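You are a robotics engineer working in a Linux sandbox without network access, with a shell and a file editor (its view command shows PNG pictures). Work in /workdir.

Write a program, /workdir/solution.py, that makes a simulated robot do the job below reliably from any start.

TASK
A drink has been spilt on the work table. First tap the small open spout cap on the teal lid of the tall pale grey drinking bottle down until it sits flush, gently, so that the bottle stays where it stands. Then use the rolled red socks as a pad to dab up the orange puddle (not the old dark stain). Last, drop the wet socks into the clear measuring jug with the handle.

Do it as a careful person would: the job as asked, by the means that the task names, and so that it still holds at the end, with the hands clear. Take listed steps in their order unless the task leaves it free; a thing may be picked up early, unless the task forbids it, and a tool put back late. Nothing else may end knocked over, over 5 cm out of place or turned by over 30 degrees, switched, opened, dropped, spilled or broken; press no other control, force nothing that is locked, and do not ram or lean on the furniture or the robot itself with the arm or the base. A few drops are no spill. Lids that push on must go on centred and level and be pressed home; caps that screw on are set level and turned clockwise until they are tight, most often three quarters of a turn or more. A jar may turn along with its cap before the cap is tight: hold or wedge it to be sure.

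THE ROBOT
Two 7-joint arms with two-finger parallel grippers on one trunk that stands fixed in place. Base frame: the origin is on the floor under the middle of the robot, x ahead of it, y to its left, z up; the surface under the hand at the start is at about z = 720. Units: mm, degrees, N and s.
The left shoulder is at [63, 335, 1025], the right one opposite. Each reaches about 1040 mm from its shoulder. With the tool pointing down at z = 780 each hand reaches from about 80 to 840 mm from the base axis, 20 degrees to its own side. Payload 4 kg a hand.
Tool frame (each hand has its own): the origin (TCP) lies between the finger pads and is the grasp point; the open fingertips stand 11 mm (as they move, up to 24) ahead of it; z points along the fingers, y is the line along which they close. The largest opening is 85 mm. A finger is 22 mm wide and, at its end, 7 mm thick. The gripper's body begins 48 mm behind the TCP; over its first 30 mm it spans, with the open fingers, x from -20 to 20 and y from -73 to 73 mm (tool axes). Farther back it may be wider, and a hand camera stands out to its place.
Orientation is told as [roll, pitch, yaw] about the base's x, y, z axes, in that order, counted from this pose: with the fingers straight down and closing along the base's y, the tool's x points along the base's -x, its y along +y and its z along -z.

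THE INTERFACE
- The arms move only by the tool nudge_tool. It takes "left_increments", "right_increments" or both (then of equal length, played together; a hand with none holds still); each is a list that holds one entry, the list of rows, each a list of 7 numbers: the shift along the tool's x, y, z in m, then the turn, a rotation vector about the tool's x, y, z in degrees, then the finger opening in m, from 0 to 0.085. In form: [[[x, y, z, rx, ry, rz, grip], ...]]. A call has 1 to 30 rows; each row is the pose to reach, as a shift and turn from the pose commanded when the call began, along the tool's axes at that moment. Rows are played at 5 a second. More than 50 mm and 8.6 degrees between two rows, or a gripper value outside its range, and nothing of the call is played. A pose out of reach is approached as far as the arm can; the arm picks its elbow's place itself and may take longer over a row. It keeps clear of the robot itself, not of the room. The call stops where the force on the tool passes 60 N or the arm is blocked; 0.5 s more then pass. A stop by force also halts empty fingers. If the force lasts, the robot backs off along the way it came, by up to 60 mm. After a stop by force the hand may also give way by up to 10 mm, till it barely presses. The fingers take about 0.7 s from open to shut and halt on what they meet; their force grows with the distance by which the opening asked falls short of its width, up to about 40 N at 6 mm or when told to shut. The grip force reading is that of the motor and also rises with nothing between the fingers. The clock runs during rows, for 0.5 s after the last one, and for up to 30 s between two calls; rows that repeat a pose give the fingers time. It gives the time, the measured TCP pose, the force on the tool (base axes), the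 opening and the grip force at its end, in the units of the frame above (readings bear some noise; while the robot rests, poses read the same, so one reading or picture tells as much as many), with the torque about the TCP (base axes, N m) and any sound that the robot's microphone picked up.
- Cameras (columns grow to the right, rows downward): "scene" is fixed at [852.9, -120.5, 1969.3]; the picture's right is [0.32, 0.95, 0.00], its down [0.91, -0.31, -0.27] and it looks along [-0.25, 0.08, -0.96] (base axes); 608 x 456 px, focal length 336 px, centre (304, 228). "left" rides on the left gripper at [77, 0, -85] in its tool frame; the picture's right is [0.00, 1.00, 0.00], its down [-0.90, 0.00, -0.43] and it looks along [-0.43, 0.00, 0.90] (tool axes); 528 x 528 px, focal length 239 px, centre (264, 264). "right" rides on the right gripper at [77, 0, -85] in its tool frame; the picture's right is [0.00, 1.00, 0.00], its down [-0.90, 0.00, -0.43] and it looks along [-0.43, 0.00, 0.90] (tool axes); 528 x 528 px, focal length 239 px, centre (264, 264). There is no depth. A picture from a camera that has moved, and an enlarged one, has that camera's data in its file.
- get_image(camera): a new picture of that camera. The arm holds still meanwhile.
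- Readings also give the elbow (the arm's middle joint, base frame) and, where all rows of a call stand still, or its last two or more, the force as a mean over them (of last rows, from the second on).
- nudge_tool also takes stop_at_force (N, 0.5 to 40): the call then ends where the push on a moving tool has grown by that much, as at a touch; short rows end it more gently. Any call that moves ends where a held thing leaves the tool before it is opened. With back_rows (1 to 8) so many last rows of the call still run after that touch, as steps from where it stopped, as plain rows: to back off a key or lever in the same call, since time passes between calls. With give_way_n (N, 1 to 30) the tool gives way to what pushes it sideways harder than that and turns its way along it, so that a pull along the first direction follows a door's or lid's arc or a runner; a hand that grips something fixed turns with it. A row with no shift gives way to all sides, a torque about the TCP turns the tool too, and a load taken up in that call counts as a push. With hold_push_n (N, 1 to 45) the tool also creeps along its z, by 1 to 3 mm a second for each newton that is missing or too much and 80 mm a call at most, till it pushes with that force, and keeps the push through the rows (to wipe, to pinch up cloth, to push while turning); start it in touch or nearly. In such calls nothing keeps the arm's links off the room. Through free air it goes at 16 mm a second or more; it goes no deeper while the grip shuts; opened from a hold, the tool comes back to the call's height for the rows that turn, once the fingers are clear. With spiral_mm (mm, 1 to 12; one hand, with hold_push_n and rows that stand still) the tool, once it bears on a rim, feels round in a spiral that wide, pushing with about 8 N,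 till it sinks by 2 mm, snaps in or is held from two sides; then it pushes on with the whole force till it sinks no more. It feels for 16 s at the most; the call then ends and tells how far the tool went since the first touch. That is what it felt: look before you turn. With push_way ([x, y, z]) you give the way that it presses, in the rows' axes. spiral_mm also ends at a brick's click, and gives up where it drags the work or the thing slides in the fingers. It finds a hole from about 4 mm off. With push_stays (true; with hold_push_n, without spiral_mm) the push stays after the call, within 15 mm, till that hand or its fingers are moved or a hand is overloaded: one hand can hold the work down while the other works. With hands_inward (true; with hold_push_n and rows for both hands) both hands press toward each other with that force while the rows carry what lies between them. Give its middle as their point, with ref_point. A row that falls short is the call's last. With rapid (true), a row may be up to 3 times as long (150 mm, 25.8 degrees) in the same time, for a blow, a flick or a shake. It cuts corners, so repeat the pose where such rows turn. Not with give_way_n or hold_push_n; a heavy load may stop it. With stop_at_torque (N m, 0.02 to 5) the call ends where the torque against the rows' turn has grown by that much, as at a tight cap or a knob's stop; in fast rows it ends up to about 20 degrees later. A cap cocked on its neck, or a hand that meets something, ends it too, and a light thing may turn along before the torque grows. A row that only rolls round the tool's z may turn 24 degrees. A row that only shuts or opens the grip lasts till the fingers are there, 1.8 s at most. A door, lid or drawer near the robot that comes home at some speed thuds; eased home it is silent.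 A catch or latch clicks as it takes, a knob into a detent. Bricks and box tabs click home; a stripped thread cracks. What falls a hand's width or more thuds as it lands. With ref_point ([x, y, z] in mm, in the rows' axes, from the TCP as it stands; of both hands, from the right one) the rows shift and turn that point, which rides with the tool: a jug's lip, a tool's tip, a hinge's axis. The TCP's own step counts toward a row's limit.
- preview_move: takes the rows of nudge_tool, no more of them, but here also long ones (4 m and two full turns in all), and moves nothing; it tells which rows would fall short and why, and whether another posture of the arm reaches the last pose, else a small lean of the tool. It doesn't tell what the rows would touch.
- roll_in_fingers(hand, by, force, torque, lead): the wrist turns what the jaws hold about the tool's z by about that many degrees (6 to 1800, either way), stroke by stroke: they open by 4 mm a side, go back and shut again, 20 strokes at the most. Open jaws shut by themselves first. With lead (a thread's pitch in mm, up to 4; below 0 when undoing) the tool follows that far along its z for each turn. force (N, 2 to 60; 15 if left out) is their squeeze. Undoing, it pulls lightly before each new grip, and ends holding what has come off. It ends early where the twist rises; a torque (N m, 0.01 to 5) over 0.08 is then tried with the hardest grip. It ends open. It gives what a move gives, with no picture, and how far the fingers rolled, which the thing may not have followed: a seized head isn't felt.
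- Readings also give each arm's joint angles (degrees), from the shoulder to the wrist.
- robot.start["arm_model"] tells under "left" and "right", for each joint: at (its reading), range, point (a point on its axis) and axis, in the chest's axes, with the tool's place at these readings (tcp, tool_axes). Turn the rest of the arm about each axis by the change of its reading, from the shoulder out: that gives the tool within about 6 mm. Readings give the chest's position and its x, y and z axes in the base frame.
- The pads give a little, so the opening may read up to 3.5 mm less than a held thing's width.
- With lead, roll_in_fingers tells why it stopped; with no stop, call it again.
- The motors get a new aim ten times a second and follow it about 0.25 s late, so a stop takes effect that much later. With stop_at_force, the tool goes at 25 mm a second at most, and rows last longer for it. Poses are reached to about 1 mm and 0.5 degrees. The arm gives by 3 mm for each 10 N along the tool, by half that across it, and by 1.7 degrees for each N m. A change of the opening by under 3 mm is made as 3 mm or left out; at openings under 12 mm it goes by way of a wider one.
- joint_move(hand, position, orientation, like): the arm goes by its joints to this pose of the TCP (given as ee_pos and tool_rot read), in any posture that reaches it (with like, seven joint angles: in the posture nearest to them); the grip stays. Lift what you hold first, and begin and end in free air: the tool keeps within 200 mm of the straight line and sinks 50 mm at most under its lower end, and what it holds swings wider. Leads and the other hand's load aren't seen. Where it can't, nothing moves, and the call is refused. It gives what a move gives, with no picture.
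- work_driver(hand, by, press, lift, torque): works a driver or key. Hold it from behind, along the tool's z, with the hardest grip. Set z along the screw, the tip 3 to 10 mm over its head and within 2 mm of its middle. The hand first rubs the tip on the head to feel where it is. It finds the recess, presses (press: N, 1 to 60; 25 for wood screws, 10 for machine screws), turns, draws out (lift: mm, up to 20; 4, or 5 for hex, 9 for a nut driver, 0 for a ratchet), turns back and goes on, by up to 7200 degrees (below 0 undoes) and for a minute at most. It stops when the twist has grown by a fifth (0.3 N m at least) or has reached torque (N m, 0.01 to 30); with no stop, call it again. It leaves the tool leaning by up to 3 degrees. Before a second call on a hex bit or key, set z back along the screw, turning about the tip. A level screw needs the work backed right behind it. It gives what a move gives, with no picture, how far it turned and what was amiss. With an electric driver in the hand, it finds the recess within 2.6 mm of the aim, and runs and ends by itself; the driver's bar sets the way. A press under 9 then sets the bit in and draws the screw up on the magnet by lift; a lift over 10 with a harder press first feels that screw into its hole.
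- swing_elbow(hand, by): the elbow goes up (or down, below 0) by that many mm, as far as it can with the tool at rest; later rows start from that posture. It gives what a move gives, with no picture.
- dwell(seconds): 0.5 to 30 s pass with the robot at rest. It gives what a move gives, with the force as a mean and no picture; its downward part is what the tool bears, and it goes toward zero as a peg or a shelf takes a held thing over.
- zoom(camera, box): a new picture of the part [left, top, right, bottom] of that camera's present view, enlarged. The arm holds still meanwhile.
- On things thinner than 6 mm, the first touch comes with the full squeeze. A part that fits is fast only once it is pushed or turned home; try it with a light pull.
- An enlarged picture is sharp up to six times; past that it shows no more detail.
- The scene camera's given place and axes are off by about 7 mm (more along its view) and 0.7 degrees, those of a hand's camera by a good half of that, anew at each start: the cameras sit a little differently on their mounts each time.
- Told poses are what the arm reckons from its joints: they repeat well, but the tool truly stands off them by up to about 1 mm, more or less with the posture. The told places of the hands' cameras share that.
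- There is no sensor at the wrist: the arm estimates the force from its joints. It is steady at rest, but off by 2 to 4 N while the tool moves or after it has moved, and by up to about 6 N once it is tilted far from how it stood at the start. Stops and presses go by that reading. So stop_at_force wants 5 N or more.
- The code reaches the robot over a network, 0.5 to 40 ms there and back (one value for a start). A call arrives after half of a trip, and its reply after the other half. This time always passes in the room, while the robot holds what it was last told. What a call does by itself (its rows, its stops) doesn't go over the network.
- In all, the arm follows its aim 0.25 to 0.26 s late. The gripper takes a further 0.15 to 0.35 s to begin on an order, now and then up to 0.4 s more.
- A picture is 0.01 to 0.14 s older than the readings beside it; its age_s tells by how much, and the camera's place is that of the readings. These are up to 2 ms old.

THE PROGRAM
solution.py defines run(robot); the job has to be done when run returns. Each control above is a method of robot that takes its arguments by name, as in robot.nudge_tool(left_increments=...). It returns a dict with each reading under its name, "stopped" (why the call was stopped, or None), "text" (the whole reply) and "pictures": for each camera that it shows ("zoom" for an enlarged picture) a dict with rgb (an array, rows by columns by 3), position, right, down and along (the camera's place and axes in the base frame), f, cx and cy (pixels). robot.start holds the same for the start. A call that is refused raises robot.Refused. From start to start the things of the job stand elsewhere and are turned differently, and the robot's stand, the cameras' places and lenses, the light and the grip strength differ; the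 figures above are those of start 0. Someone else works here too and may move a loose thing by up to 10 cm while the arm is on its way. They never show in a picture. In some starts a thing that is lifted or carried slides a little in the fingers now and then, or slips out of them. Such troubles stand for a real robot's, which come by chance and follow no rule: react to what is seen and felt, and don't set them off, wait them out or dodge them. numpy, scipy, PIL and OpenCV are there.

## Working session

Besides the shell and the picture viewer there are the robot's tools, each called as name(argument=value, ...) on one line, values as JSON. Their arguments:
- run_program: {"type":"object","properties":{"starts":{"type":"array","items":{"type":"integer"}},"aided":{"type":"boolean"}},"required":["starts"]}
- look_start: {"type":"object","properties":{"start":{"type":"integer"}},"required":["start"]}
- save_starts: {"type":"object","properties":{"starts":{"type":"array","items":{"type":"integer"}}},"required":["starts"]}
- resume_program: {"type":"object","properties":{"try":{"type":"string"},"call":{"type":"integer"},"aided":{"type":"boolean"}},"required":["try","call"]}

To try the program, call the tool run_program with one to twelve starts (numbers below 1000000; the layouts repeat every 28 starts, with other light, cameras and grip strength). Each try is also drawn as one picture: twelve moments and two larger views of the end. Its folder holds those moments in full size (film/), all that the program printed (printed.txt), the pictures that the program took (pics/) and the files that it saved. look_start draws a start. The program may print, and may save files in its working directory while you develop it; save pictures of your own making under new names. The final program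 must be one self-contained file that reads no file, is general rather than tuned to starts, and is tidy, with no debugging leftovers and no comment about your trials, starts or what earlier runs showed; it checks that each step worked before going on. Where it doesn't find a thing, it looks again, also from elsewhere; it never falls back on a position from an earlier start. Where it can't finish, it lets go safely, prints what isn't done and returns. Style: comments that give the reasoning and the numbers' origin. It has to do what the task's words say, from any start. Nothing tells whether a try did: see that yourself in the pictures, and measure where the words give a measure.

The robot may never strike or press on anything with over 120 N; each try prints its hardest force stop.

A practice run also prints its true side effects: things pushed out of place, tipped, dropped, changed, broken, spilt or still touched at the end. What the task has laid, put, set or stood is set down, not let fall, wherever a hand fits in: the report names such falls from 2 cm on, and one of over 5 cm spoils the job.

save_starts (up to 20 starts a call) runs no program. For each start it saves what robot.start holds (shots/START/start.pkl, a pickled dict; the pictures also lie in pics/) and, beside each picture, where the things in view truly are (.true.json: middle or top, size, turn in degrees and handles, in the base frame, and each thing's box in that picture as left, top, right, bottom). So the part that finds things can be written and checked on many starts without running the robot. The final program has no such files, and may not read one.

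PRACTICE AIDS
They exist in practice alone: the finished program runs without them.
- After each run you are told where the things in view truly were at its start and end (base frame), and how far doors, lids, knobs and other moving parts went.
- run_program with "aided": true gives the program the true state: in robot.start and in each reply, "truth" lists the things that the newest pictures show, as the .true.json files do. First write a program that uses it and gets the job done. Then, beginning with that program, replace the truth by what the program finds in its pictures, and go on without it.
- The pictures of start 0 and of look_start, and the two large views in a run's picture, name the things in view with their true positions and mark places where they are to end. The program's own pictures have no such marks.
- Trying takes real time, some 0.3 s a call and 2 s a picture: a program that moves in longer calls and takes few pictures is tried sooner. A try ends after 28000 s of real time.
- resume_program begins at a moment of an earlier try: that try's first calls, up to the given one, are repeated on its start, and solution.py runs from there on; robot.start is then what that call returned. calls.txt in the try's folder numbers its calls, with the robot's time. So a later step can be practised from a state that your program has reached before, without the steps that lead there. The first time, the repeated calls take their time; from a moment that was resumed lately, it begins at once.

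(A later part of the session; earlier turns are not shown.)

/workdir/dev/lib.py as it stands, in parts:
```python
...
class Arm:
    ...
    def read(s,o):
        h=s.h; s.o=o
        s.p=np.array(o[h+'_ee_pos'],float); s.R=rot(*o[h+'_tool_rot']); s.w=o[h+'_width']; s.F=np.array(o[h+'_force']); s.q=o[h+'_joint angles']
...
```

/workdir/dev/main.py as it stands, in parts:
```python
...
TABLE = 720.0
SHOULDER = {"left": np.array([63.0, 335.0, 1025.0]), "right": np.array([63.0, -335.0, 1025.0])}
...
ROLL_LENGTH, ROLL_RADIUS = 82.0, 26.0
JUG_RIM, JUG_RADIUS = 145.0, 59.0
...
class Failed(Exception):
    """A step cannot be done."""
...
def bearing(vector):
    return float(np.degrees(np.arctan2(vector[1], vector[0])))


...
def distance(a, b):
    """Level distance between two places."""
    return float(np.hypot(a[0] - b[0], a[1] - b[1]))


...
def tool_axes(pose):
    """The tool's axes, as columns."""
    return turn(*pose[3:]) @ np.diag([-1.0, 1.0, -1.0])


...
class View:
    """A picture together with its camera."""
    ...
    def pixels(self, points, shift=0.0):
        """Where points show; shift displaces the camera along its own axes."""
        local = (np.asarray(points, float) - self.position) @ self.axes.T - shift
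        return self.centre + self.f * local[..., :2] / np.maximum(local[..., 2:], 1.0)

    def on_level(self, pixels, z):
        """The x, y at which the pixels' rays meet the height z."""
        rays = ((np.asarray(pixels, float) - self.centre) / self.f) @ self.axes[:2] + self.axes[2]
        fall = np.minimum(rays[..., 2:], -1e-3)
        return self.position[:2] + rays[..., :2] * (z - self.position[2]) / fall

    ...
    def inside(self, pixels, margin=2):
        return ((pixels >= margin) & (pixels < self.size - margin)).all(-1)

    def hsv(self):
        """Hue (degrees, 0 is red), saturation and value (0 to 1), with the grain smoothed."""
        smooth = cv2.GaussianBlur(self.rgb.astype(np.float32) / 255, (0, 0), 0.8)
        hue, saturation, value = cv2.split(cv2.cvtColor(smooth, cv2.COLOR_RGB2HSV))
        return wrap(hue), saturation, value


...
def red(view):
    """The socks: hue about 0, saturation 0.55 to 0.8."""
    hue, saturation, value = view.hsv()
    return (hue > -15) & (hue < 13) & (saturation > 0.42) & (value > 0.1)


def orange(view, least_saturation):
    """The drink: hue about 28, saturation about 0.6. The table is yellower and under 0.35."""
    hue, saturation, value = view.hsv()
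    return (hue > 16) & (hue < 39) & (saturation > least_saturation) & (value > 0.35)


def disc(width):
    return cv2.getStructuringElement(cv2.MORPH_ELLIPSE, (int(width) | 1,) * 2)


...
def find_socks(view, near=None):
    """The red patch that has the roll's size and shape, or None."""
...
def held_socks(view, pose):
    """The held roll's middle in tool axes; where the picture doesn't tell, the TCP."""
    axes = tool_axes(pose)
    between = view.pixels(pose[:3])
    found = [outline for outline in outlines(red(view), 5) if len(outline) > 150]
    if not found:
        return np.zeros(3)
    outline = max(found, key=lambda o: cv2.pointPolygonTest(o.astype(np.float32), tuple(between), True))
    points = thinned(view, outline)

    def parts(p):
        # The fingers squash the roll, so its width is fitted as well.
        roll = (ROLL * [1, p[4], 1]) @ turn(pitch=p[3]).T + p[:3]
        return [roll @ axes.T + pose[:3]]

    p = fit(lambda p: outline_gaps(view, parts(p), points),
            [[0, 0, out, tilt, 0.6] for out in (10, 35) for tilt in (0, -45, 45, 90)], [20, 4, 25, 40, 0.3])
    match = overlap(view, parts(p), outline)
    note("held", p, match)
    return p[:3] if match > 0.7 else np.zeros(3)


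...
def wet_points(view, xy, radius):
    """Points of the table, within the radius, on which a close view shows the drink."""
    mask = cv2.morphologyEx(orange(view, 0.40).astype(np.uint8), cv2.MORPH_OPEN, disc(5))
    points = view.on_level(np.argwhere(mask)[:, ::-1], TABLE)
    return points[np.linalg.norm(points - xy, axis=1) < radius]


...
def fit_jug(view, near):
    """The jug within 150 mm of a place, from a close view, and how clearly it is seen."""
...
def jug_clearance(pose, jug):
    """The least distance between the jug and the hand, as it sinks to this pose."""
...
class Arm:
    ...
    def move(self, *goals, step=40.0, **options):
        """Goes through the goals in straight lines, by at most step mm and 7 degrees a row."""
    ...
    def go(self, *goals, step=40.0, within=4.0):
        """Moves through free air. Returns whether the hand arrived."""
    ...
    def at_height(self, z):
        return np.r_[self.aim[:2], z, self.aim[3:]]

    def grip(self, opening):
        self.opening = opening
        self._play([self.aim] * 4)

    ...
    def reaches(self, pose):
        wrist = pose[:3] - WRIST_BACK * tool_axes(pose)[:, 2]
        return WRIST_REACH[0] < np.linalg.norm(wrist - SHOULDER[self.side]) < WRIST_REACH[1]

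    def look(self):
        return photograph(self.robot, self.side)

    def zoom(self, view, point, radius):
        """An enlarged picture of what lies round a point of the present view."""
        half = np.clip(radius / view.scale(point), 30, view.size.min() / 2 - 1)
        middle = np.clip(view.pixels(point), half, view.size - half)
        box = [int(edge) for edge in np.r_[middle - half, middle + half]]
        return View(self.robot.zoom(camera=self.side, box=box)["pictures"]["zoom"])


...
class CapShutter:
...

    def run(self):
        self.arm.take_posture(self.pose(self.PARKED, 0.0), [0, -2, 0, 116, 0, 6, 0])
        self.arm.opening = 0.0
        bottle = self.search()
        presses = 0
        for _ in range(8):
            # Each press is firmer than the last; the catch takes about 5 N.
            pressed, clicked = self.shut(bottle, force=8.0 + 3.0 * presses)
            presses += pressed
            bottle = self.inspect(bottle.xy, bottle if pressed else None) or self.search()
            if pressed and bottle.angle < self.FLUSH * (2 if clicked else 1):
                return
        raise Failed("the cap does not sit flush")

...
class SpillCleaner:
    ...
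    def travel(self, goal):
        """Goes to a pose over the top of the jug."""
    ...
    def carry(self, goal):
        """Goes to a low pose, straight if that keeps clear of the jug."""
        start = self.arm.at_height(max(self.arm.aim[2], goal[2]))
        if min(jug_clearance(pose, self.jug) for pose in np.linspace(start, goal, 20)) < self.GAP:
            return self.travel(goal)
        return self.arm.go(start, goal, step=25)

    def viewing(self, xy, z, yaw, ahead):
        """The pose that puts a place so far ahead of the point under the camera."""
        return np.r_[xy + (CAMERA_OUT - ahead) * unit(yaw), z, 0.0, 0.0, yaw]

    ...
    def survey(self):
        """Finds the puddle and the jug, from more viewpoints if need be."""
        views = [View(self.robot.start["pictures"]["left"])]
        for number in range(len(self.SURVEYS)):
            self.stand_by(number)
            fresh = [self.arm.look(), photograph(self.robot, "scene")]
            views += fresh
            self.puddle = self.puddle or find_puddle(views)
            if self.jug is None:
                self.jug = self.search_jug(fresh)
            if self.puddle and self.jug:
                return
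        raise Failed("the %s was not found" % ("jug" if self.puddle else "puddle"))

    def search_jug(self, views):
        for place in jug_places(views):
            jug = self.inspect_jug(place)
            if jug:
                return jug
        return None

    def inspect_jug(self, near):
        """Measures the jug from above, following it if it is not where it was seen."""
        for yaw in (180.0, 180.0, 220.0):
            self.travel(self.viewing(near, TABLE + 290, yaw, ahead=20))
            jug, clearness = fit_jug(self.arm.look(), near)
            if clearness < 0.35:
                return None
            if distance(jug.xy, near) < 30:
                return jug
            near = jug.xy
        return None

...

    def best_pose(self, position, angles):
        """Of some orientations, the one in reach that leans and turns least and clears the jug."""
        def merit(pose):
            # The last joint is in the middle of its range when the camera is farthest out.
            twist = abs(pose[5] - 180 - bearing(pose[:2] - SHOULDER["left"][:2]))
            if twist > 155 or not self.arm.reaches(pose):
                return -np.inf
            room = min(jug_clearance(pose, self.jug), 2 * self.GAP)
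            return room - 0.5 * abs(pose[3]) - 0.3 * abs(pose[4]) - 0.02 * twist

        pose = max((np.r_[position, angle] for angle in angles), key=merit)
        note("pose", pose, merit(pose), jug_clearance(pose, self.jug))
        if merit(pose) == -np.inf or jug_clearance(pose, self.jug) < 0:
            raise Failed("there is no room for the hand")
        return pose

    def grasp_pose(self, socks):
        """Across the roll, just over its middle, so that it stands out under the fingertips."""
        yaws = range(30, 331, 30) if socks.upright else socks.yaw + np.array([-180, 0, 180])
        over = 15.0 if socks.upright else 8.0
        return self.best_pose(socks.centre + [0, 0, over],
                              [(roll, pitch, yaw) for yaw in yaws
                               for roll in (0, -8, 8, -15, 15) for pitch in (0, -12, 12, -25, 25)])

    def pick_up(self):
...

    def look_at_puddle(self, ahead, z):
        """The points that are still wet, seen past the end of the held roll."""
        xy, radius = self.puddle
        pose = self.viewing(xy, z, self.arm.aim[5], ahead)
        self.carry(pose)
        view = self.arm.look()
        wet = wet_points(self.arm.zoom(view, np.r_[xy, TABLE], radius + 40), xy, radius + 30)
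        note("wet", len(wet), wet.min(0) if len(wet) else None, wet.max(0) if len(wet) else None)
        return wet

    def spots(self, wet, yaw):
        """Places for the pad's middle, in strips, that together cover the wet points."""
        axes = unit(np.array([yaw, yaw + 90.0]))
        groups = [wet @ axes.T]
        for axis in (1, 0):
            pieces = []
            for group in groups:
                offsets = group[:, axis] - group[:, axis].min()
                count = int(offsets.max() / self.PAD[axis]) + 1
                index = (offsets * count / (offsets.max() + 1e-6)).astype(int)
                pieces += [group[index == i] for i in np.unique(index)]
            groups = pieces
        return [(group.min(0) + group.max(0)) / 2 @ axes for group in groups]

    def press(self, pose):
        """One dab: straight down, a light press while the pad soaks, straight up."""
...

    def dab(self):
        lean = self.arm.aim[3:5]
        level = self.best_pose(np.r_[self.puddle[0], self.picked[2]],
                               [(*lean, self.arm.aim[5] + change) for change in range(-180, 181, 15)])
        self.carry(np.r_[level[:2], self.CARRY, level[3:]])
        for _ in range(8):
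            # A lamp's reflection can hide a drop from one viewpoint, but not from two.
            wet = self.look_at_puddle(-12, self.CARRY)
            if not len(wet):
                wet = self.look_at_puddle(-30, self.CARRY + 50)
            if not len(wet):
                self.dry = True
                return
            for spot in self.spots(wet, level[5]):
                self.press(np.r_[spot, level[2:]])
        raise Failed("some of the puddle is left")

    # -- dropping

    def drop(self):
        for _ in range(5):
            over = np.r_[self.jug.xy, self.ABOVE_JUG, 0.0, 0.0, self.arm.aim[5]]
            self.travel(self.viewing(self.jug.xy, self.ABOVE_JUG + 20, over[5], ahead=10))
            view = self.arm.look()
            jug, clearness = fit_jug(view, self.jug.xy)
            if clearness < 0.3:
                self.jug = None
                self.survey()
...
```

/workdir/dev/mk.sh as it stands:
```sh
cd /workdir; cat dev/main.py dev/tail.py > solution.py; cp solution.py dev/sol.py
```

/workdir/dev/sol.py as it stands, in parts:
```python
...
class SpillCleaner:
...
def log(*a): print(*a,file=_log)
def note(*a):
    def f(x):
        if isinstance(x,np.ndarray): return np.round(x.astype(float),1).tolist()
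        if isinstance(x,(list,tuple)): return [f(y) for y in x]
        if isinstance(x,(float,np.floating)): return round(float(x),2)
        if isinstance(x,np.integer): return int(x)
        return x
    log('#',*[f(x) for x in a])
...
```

View /workdir/pics/m.png

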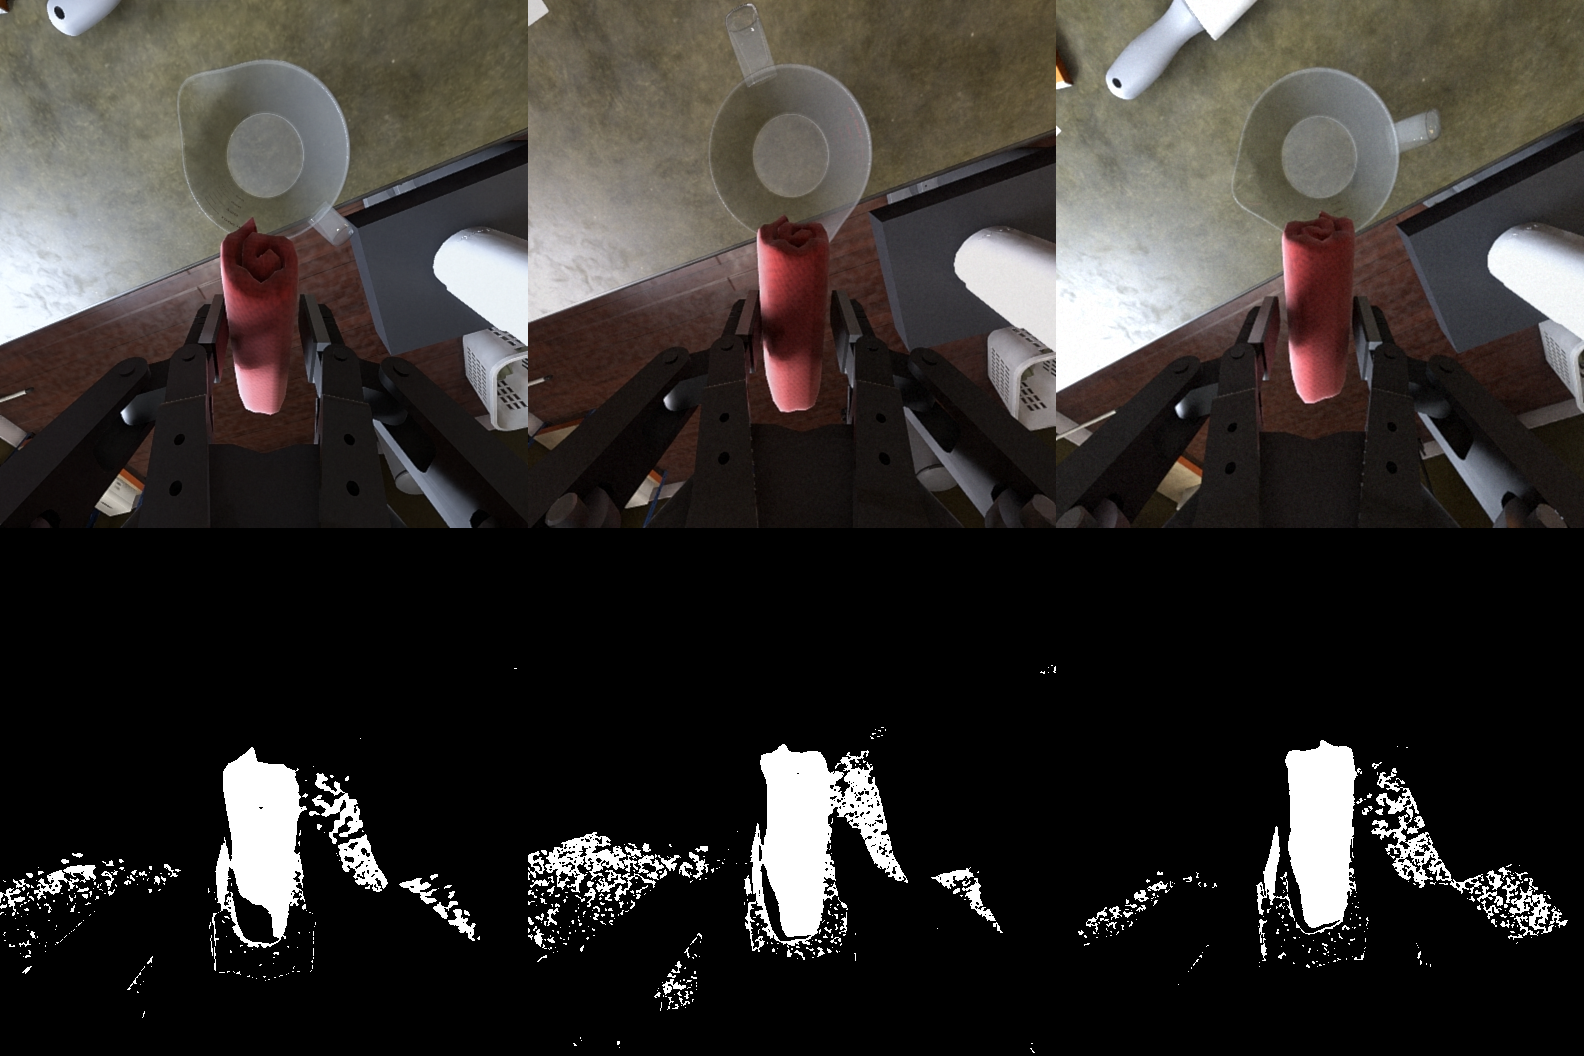

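```bash
cd /workdir && cat > dev/data.py <<'E'
import sys,glob,re,json,os
sys.path.insert(0,'/workdir/dev'); os.chdir('/tmp')
import numpy as np, sol, cv2
from PIL import Image
def load(f):
    d=json.load(open(f[:-4]+'.json')); d['rgb']=np.array(Image.open(f).convert('RGB')); return d
def left_pics(pattern='0*'):
    out=[]
    for run in sorted(glob.glob('/workdir/runs/'+pattern)):
        if not os.path.exists(run+'/log.txt'): continue
        L=open(run+'/log.txt').read().split('\n'); pics=[p for p in sorted(glob.glob(run+'/pics/*_left.png')) if not os.path.basename(p).startswith('000')]
        k=-1; pose=None; w=85; T=None; J=None
        for i,l in enumerate(L):
            m=re.match(r'\d+ l \S+ \d+ (\[.*?\]) (\[.*?\]) F .* w (\S+)',l)
            if m: pose=np.r_[eval(m[1]),eval(m[2])]; w=float(m[3])
            if 'get_image' in l:
                j=i+1
                while j<len(L) and L[j].startswith('   T'):
                    m=re.match(r'   T rolled socks (\[.*?\]) (\S+)',L[j])
                    if m: T=np.r_[eval(m[1]),float(m[2])]
                    m=re.match(r'   T measuring jug (\[.*?\]) (\S+)',L[j])
                    if m: J=np.r_[eval(m[1]),float(m[2])]
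                    j+=1
            if 'get_image left' in l:
                k+=1
                if k<len(pics) and pose is not None and T is not None: out.append(dict(f=pics[k],pose=pose,w=w,T=T,J=J))
    return out
E
cat > dev/t_red.py <<'E'
from data import *
from multiprocessing import Pool
D=left_pics()
def mk(hmax,smin,s2,v2):
    def red(view):
        h,s,v=view.hsv()
        return (h>-20)&(h<hmax)&((s>smin)|((s>s2)&(v>v2)))&(v>0.1)
    return red
V={'old':None,'8':(8,.42,1,1),'8p':(8,.42,.25,.55),'10p':(10,.42,.25,.55),'6p':(6,.42,.25,.55),'8pp':(8,.42,.18,.55)}
old=sol.red
def job(a):
    d,k=a
    sol.red=old if V[k] is None else mk(*V[k])
    N=[]; sol.note=lambda *a:N.append(a)
    v=sol.View(load(d['f']))
    if d['w']<50:
        h=sol.held_socks(v,d['pose']); t=sol.tool_axes(d['pose']).T@(d['T'][:3]-d['pose'][:3])
        return 'held',(N[-1][2] if N else 0),np.abs(h-t)[0],d['f']
    px=v.pixels(d['T'][:3])
    if not v.inside(px,40) or d['pose'][2]>1000: return None
    s=sol.find_socks(v,d['T'][:2])
    return 'free',max([r[0] for r in N[-1][1]]+[0]),(sol.distance(s.centre,d['T']) if s else 99),d['f']
with Pool(os.cpu_count()) as p:
  for k in V:
    R=[r for r in p.map(job,[(d,k) for d in D]) if r]
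    for kind in('held','free'):
        a=np.array([r[1:3] for r in R if r[0]==kind]); print(k,kind,len(a),'match',np.percentile(a[:,0],[0,5,50]).round(2),'err',np.percentile(a[:,1],[50,95,100]).round(1),[r[3][14:] for r in R if r[0]==kind and r[1]<0.82][:3])
E
nproc; cd dev && time OMP_NUM_THREADS=1 python3 t_red.py
```

```text
2
old held 82 match [0.47 0.8  0.93] err [1.7 5.8 7. ] ['019_start15/pics/102_left.png', '019_start15/pics/105_left.png', '019_start22/pics/053_left.png']
old free 50 match [0.8  0.89 0.94] err [ 5.5  9.5 10.4] ['019_start16/pics/044_left.png']
8 held 82 match [0.46 0.82 0.91] err [ 1.8  5.6 23. ] ['012_start8/pics/094_left.png', '012_start8/pics/096_left.png', '019_start22/pics/053_left.png']
8 free 50 match [0.8  0.86 0.92] err [5.5 8.8 9.8] ['019_start16/pics/044_left.png']
8p held 82 match [0.82 0.89 0.93] err [2.  5.4 7.2] []
8p free 50 match [0.82 0.88 0.94] err [ 4.6  8.4 10.2] ['019_start16/pics/044_left.png']
10p held 82 match [0.86 0.9  0.94] err [1.9 4.9 6.5] []
10p free 50 match [0.82 0.92 0.94] err [ 4.1  8.5 10.3] ['019_start16/pics/044_left.png']
6p held 82 match [0.31 0.49 0.88] err [ 2.6  7.5 11.2] ['012_start2/pics/089_left.png', '012_start2/pics/092_left.png', '012_start2/pics/095_left.png']
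6p free 50 match [0.82 0.85 0.91] err [ 5.2  9.2 10.2] ['019_start16/pics/044_left.png']
8pp held 82 match [0.83 0.9  0.93] err [2.1 5.3 7.3] []
8pp free 50 match [0.82 0.89 0.94] err [ 4.6  8.4 10.2] ['019_start16/pics/044_left.png']
real	0m53.394s
user	1m41.697s
sys	0m2.865s
```

```bash
cd /workdir && python3 - <<'E'
m=open('dev/main.py').read()
def rep(a,b):
    global m
    assert m.count(a)==1,(m.count(a),a)
    m=m.replace(a,b)
rep('''    """The socks: hue about 0, saturation 0.55 to 0.8."""
    hue, saturation, value = view.hsv()
    return (hue > -15) & (hue < 13) & (saturation > 0.42) & (value > 0.1)''','''    """The socks: hue about 0, saturation over 0.55, less where a lamp pales them. Wood is yellower."""
    hue, saturation, value = view.hsv()
    return (hue > -20) & (hue < 10) & (saturation > np.where(value > 0.55, 0.25, 0.42)) & (value > 0.1)''')
rep("return p[:3] if match > 0.7 else","return p[:3] if match > 0.8 else")
open('dev/main.py','w').write(m)
E
sh dev/mk.sh; cat > dev/t_wet.py <<'E'
from data import *
ims=[]
for run in sorted(glob.glob('/workdir/runs/01[29]_*')):
    L=open(run+'/log.txt').read()
    wet=re.findall(r'# wet (\d+) (\[.*?\]|None) (\[.*?\]|None)',L)
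    if not wet: continue
    xy=(np.array(eval(wet[0][1]))+np.array(eval(wet[0][2])))/2
    Z=sorted(glob.glob(run+'/pics/*_zoom.png'))[-len(wet):]
    o=[]
    for i,(f,w) in enumerate(zip(Z,wet)):
        v=sol.View(load(f)); h,s,va=v.hsv()
        g=np.stack(np.meshgrid(np.arange(v.size[0]),np.arange(v.size[1])),-1)
        d=np.linalg.norm(v.on_level(g,720)-xy,axis=-1)
        reg=d<70
        so=cv2.erode((s*((h>16)&(h<39)&(va>.35))).astype(np.float32),sol.disc(5))
        if i==0: o.append('puddle h%.0f s%.2f v%.2f'%(np.median(h[d<15]),np.median(s[d<15]),np.median(va[d<15])))
        else: o.append('[%s] tab h%.0f s%.2f v%.2f max %.2f'%(w[0],np.median(h[d<40]),np.median(s[d<40]),np.median(va[d<40]),so[reg].max()))
        if i==1: ims.append(cv2.resize(v.rgb,(264,264),interpolation=cv2.INTER_AREA))
    print(run[-7:],' | '.join(o[:3]))
while len(ims)%6: ims.append(ims[0]*0)
Image.fromarray(np.vstack([np.hstack(ims[i:i+6]) for i in range(0,len(ims),6)])).save('/workdir/pics/m.png')
E
cd dev; python3 t_wet.py
```

```text
_start1 puddle h31 s0.59 v0.78 | [0] tab h50 s0.21 v0.40 max 0.00 | [0] tab h50 s0.21 v0.43 max 0.00
_start2 puddle h29 s0.64 v0.75 | [0] tab h42 s0.29 v0.38 max 0.35 | [0] tab h42 s0.29 v0.43 max 0.33
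_start4 puddle h29 s0.62 v0.71 | [0] tab h45 s0.25 v0.37 max 0.31 | [0] tab h45 s0.26 v0.37 max 0.29
_start6 puddle h30 s0.58 v0.73 | [0] tab h51 s0.19 v0.36 max 0.00 | [0] tab h51 s0.20 v0.34 max 0.00
_start7 puddle h29 s0.63 v0.80 | [0] tab h41 s0.30 v0.39 max 0.37 | [0] tab h41 s0.30 v0.39 max 0.36
_start8 puddle h29 s0.65 v0.80 | [0] tab h41 s0.33 v0.41 max 0.38 | [0] tab h41 s0.33 v0.39 max 0.37
_start9 puddle h28 s0.63 v0.89 | [0] tab h40 s0.29 v0.48 max 0.36 | [0] tab h40 s0.29 v0.44 max 0.35
start10 puddle h30 s0.63 v0.79 | [0] tab h43 s0.28 v0.35 max 0.33 | [0] tab h44 s0.28 v0.39 max 0.35
start11 puddle h28 s0.66 v0.73 | [67] tab h38 s0.33 v0.40 max 0.41 | [0] tab h38 s0.33 v0.37 max 0.38
start13 puddle h31 s0.60 v0.81 | [0] tab h50 s0.24 v0.37 max 0.00 | [0] tab h50 s0.24 v0.37 max 0.00
start15 puddle h29 s0.64 v0.77 | [0] tab h40 s0.30 v0.37 max 0.36 | [0] tab h40 s0.30 v0.37 max 0.34
start16 puddle h28 s0.63 v0.86 | [0] tab h39 s0.30 v0.38 max 0.40 | [0] tab h39 s0.30 v0.40 max 0.39
start21 puddle h30 s0.60 v0.80 | [0] tab h48 s0.23 v0.40 max 0.00 | [0] tab h48 s0.24 v0.36 max 0.00
start22 puddle h30 s0.59 v0.79 | [0] tab h49 s0.22 v0.37 max 0.31 | [0] tab h49 s0.22 v0.38 max 0.00
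_start3 puddle h29 s0.64 v0.65 | [117] tab h41 s0.29 v0.37 max 0.42 | [0] tab h41 s0.28 v0.37 max 0.29
_start5 puddle h30 s0.62 v0.92 | [0] tab h45 s0.27 v0.44 max 0.28 | [0] tab h45 s0.27 v0.43 max 0.00
```

View /workdir/pics/m.png

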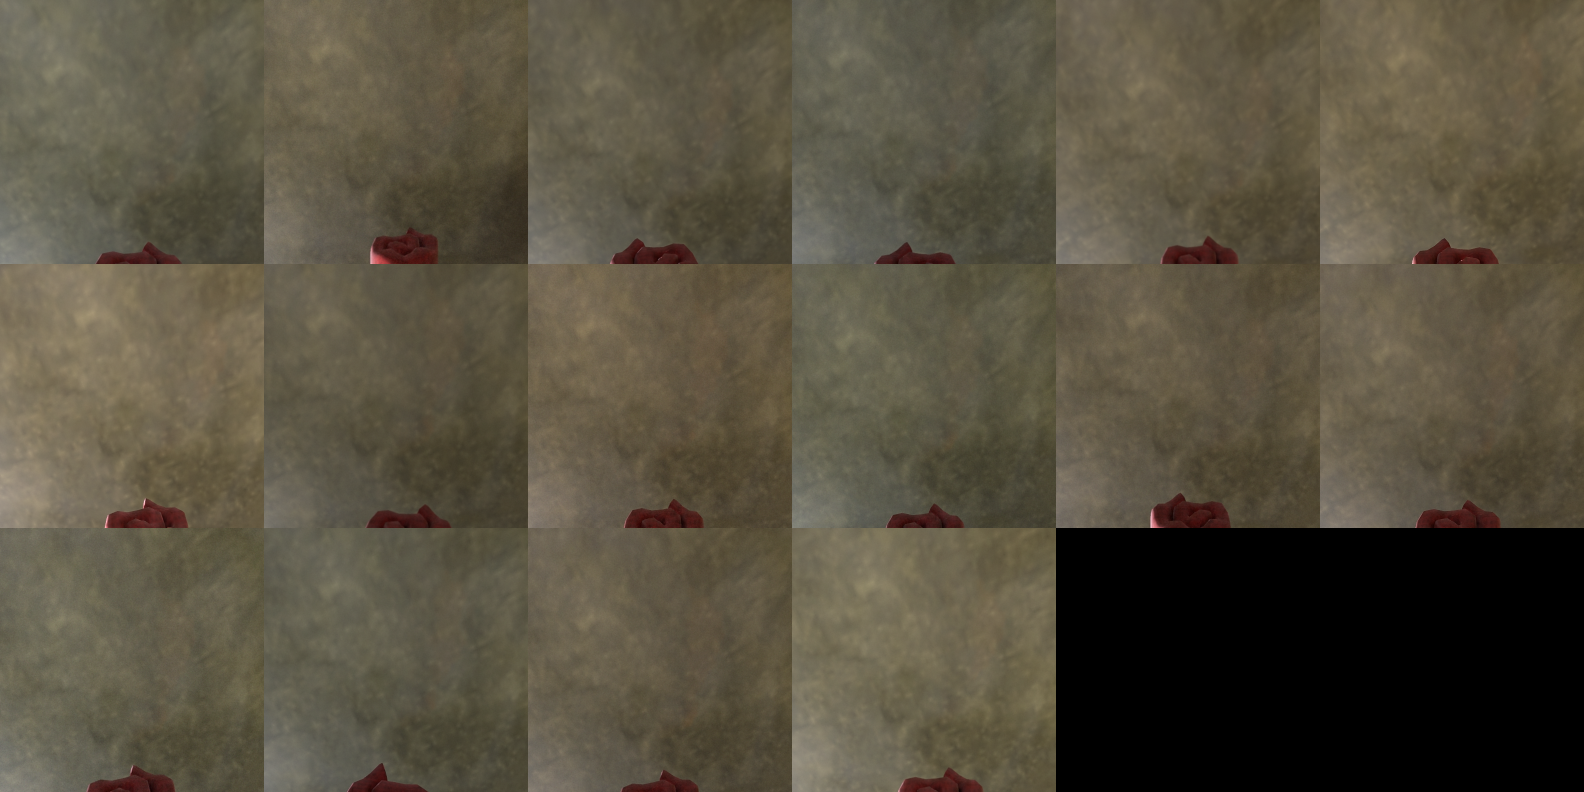

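```bash
cd /workdir && python3 - <<'E'
m=open('dev/main.py').read()
def rep(a,b):
    global m
    assert m.count(a)==1,(m.count(a),a)
    m=m.replace(a,b)
def between(a,b,new):
    global m
    i=m.index(a); j=m.index(b,i)
    m=m[:i]+new+m[j:]
rep('''    mask = cv2.morphologyEx(orange(view, 0.40).astype(np.uint8), cv2.MORPH_OPEN, disc(5))
''','''    # Most of the view is table. Its mottling adds 0.1 to its saturation, the drink 0.35.
    mask = orange(view, np.median(view.hsv()[1]) + 0.13)
    mask = cv2.morphologyEx(mask.astype(np.uint8), cv2.MORPH_OPEN, disc(5))
''')
rep('''            self.travel(self.viewing(near, TABLE + 290, yaw, ahead=20))
            jug, clearness = fit_jug(self.arm.look(), near)
            if clearness < 0.35:
                return None
''','''            pose = self.viewing(near, TABLE + 290, yaw, ahead=20)
            if not self.arm.reaches(pose):
                return None
            self.travel(pose)
            jug, clearness = fit_jug(self.arm.look(), near)
            # The jug gives 0.7 to 0.85 here, other round things under 0.4.
            if clearness < 0.55:
                return None
''')
between('''    def best_pose(self, position, angles):''','''    def grasp_pose(self''','''    def best_pose(self, poses, room, needs=lambda pose: [pose]):
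        """Of some poses, the one in reach that clears the jug and leans and turns least.

        Clearance counts up to room. needs gives the poses that a choice brings with it.
        """
        def clearance(pose):
            return min(jug_clearance(needed, self.jug) for needed in needs(pose))

        def merit(pose):
            # The last joint is in the middle of its range when the camera is farthest out.
            twist = abs(pose[5] - 180 - bearing(pose[:2] - SHOULDER["left"][:2]))
            if twist > 155 or not self.arm.reaches(pose):
                return -np.inf
            turning = twist + abs(pose[5] - self.arm.aim[5]) / 2
            return min(clearance(pose), room) - 0.5 * abs(pose[3]) - 0.3 * abs(pose[4]) - 0.03 * turning

        pose = max(poses, key=merit)
        note("pose", pose, merit(pose), clearance(pose))
        if merit(pose) == -np.inf or clearance(pose) < 0:
            raise Failed("there is no room for the hand")
        return pose

''')
rep('''        return self.best_pose(socks.centre + [0, 0, over],
                              [(roll, pitch, yaw) for yaw in yaws
                               for roll in (0, -8, 8, -15, 15) for pitch in (0, -12, 12, -25, 25)])
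''','''        poses = [np.r_[socks.centre + [0, 0, over], roll, pitch, yaw] for yaw in yaws
                 for roll in (0, -8, 8, -15, 15) for pitch in (0, -12, 12, -25, 25)]
        return self.best_pose(poses, room=2 * self.GAP)
''')
between('''    def look_at_puddle(self''','''    def spots(self''','''    def puddle_viewpoints(self, yaw):
        """Two poses from which the puddle shows past the end of the held roll."""
        return [self.viewing(self.puddle[0], self.CARRY, yaw, ahead=-12),
                self.viewing(self.puddle[0], self.CARRY + 50, yaw, ahead=-30)]

    def still_wet(self, yaw):
        """The points that are wet. A lamp's reflection can hide a drop from one viewpoint only."""
        xy, radius = self.puddle
        for pose in self.puddle_viewpoints(yaw):
            self.carry(pose)
            view = self.arm.zoom(self.arm.look(), np.r_[xy, TABLE], radius + 40)
            wet = wet_points(view, xy, radius + 30)
            note("wet", len(wet), wet.min(0) if len(wet) else None, wet.max(0) if len(wet) else None)
            if len(wet):
                break
        return wet

''')
between('''    def dab(self):''','''    # -- dropping''','''    def dab(self):
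        # The hand keeps the height and lean of its grasp, so the roll lies flat.
        poses = [np.r_[self.puddle[0], self.picked[2:5], yaw] for yaw in range(30, 331, 15)]
        level = self.best_pose(poses, room=5 * self.GAP,
                               needs=lambda pose: [pose, *self.puddle_viewpoints(pose[5])])
        for _ in range(8):
            wet = self.still_wet(level[5])
            if not len(wet):
                self.dry = True
                return
            for spot in self.spots(wet, level[5]):
                self.press(np.r_[spot, level[2:]])
        raise Failed("some of the puddle is left")

''')
between('''    def drop(self):''','''    def run(self):
        self.survey()''','''    def jug_offset(self):
        """How far the jug's middle lies from the held roll's, or None if no jug is below."""
        view = self.arm.look()
        jug, clearness = fit_jug(view, self.jug.xy)
        # The roll and the fingers hide part of the jug, which still gives over 0.4.
        if clearness < 0.3:
            return None
        self.jug = self.jug._replace(xy=jug.xy)
        # Roll and jug are seen by the same camera, so its error drops out between them.
        roll = self.arm.pose[:3] + tool_axes(self.arm.pose) @ held_socks(view, self.arm.pose)
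        return jug.xy - roll[:2]

    def drop(self):
        over = np.r_[self.jug.xy, self.ABOVE_JUG, 0.0, 0.0, self.arm.aim[5]]
        for _ in range(8):
            self.travel(over)
            offset = self.jug_offset()
            if offset is None:
                self.jug = self.inspect_jug(self.jug.xy)
                self.survey()
                over[:2], over[5] = self.jug.xy, self.arm.aim[5]
                continue
            over[:2] += offset
            if np.linalg.norm(offset) > 20:
                continue
            # The roll goes half in. Deeper, the fingers' links would wedge in the jug as they open.
            release = TABLE + JUG_RIM
            self.arm.go(over, step=25)
            self.arm.move(self.arm.at_height(release), step=5, stop_at_force=6)
            offset = self.jug_offset()
            note("offset", offset)
            if self.arm.pose[2] < release + 6 and offset is not None and np.linalg.norm(offset) < 15:
                self.arm.holding = False
                self.arm.grip(2 * ROLL_RADIUS + 12)
                self.arm.go(over, step=15)
                return
        raise Failed("the socks do not go into the jug")

''')
rep('''        """Finds the puddle and the jug, from more viewpoints if need be."""
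        views = [View(self.robot.start["pictures"]["left"])]
        for number in range(len(self.SURVEYS)):
''','''        """Finds the puddle and the jug, from more viewpoints if need be."""
        views = [View(self.robot.start["pictures"]["left"])]
        for number in range(len(self.SURVEYS)):
            if self.puddle and self.jug:
                return
''')
rep('''                self.jug = self.search_jug(fresh)
            if self.puddle and self.jug:
                return
        raise Failed("the %s was not found" % ("jug" if self.puddle else "puddle"))''','''                self.jug = self.search_jug(fresh)
        if not (self.puddle and self.jug):
            raise Failed("the %s was not found" % ("jug" if self.puddle else "puddle"))''')
open('dev/main.py','w').write(m)
E
sh dev/mk.sh; cat > dev/t_jugfalse.py <<'E'
from data import *
D=left_pics('019*')
sol.note=lambda *a:None
for d in D:
    if d['J'] is None: continue
    far=sol.distance(d['J'],d['pose'])
    if far>330 and d['pose'][2]<960:
        j,c=sol.fit_jug(sol.View(load(d['f'])),d['pose'][:2]); print('%.2f'%c,end=' ')
E
cd dev; python3 t_jugfalse.py
```

```text
0.18 0.17 0.22 0.19 0.18 0.28 0.22 0.19 0.20 0.25 0.19 0.20 0.21 0.22 
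```

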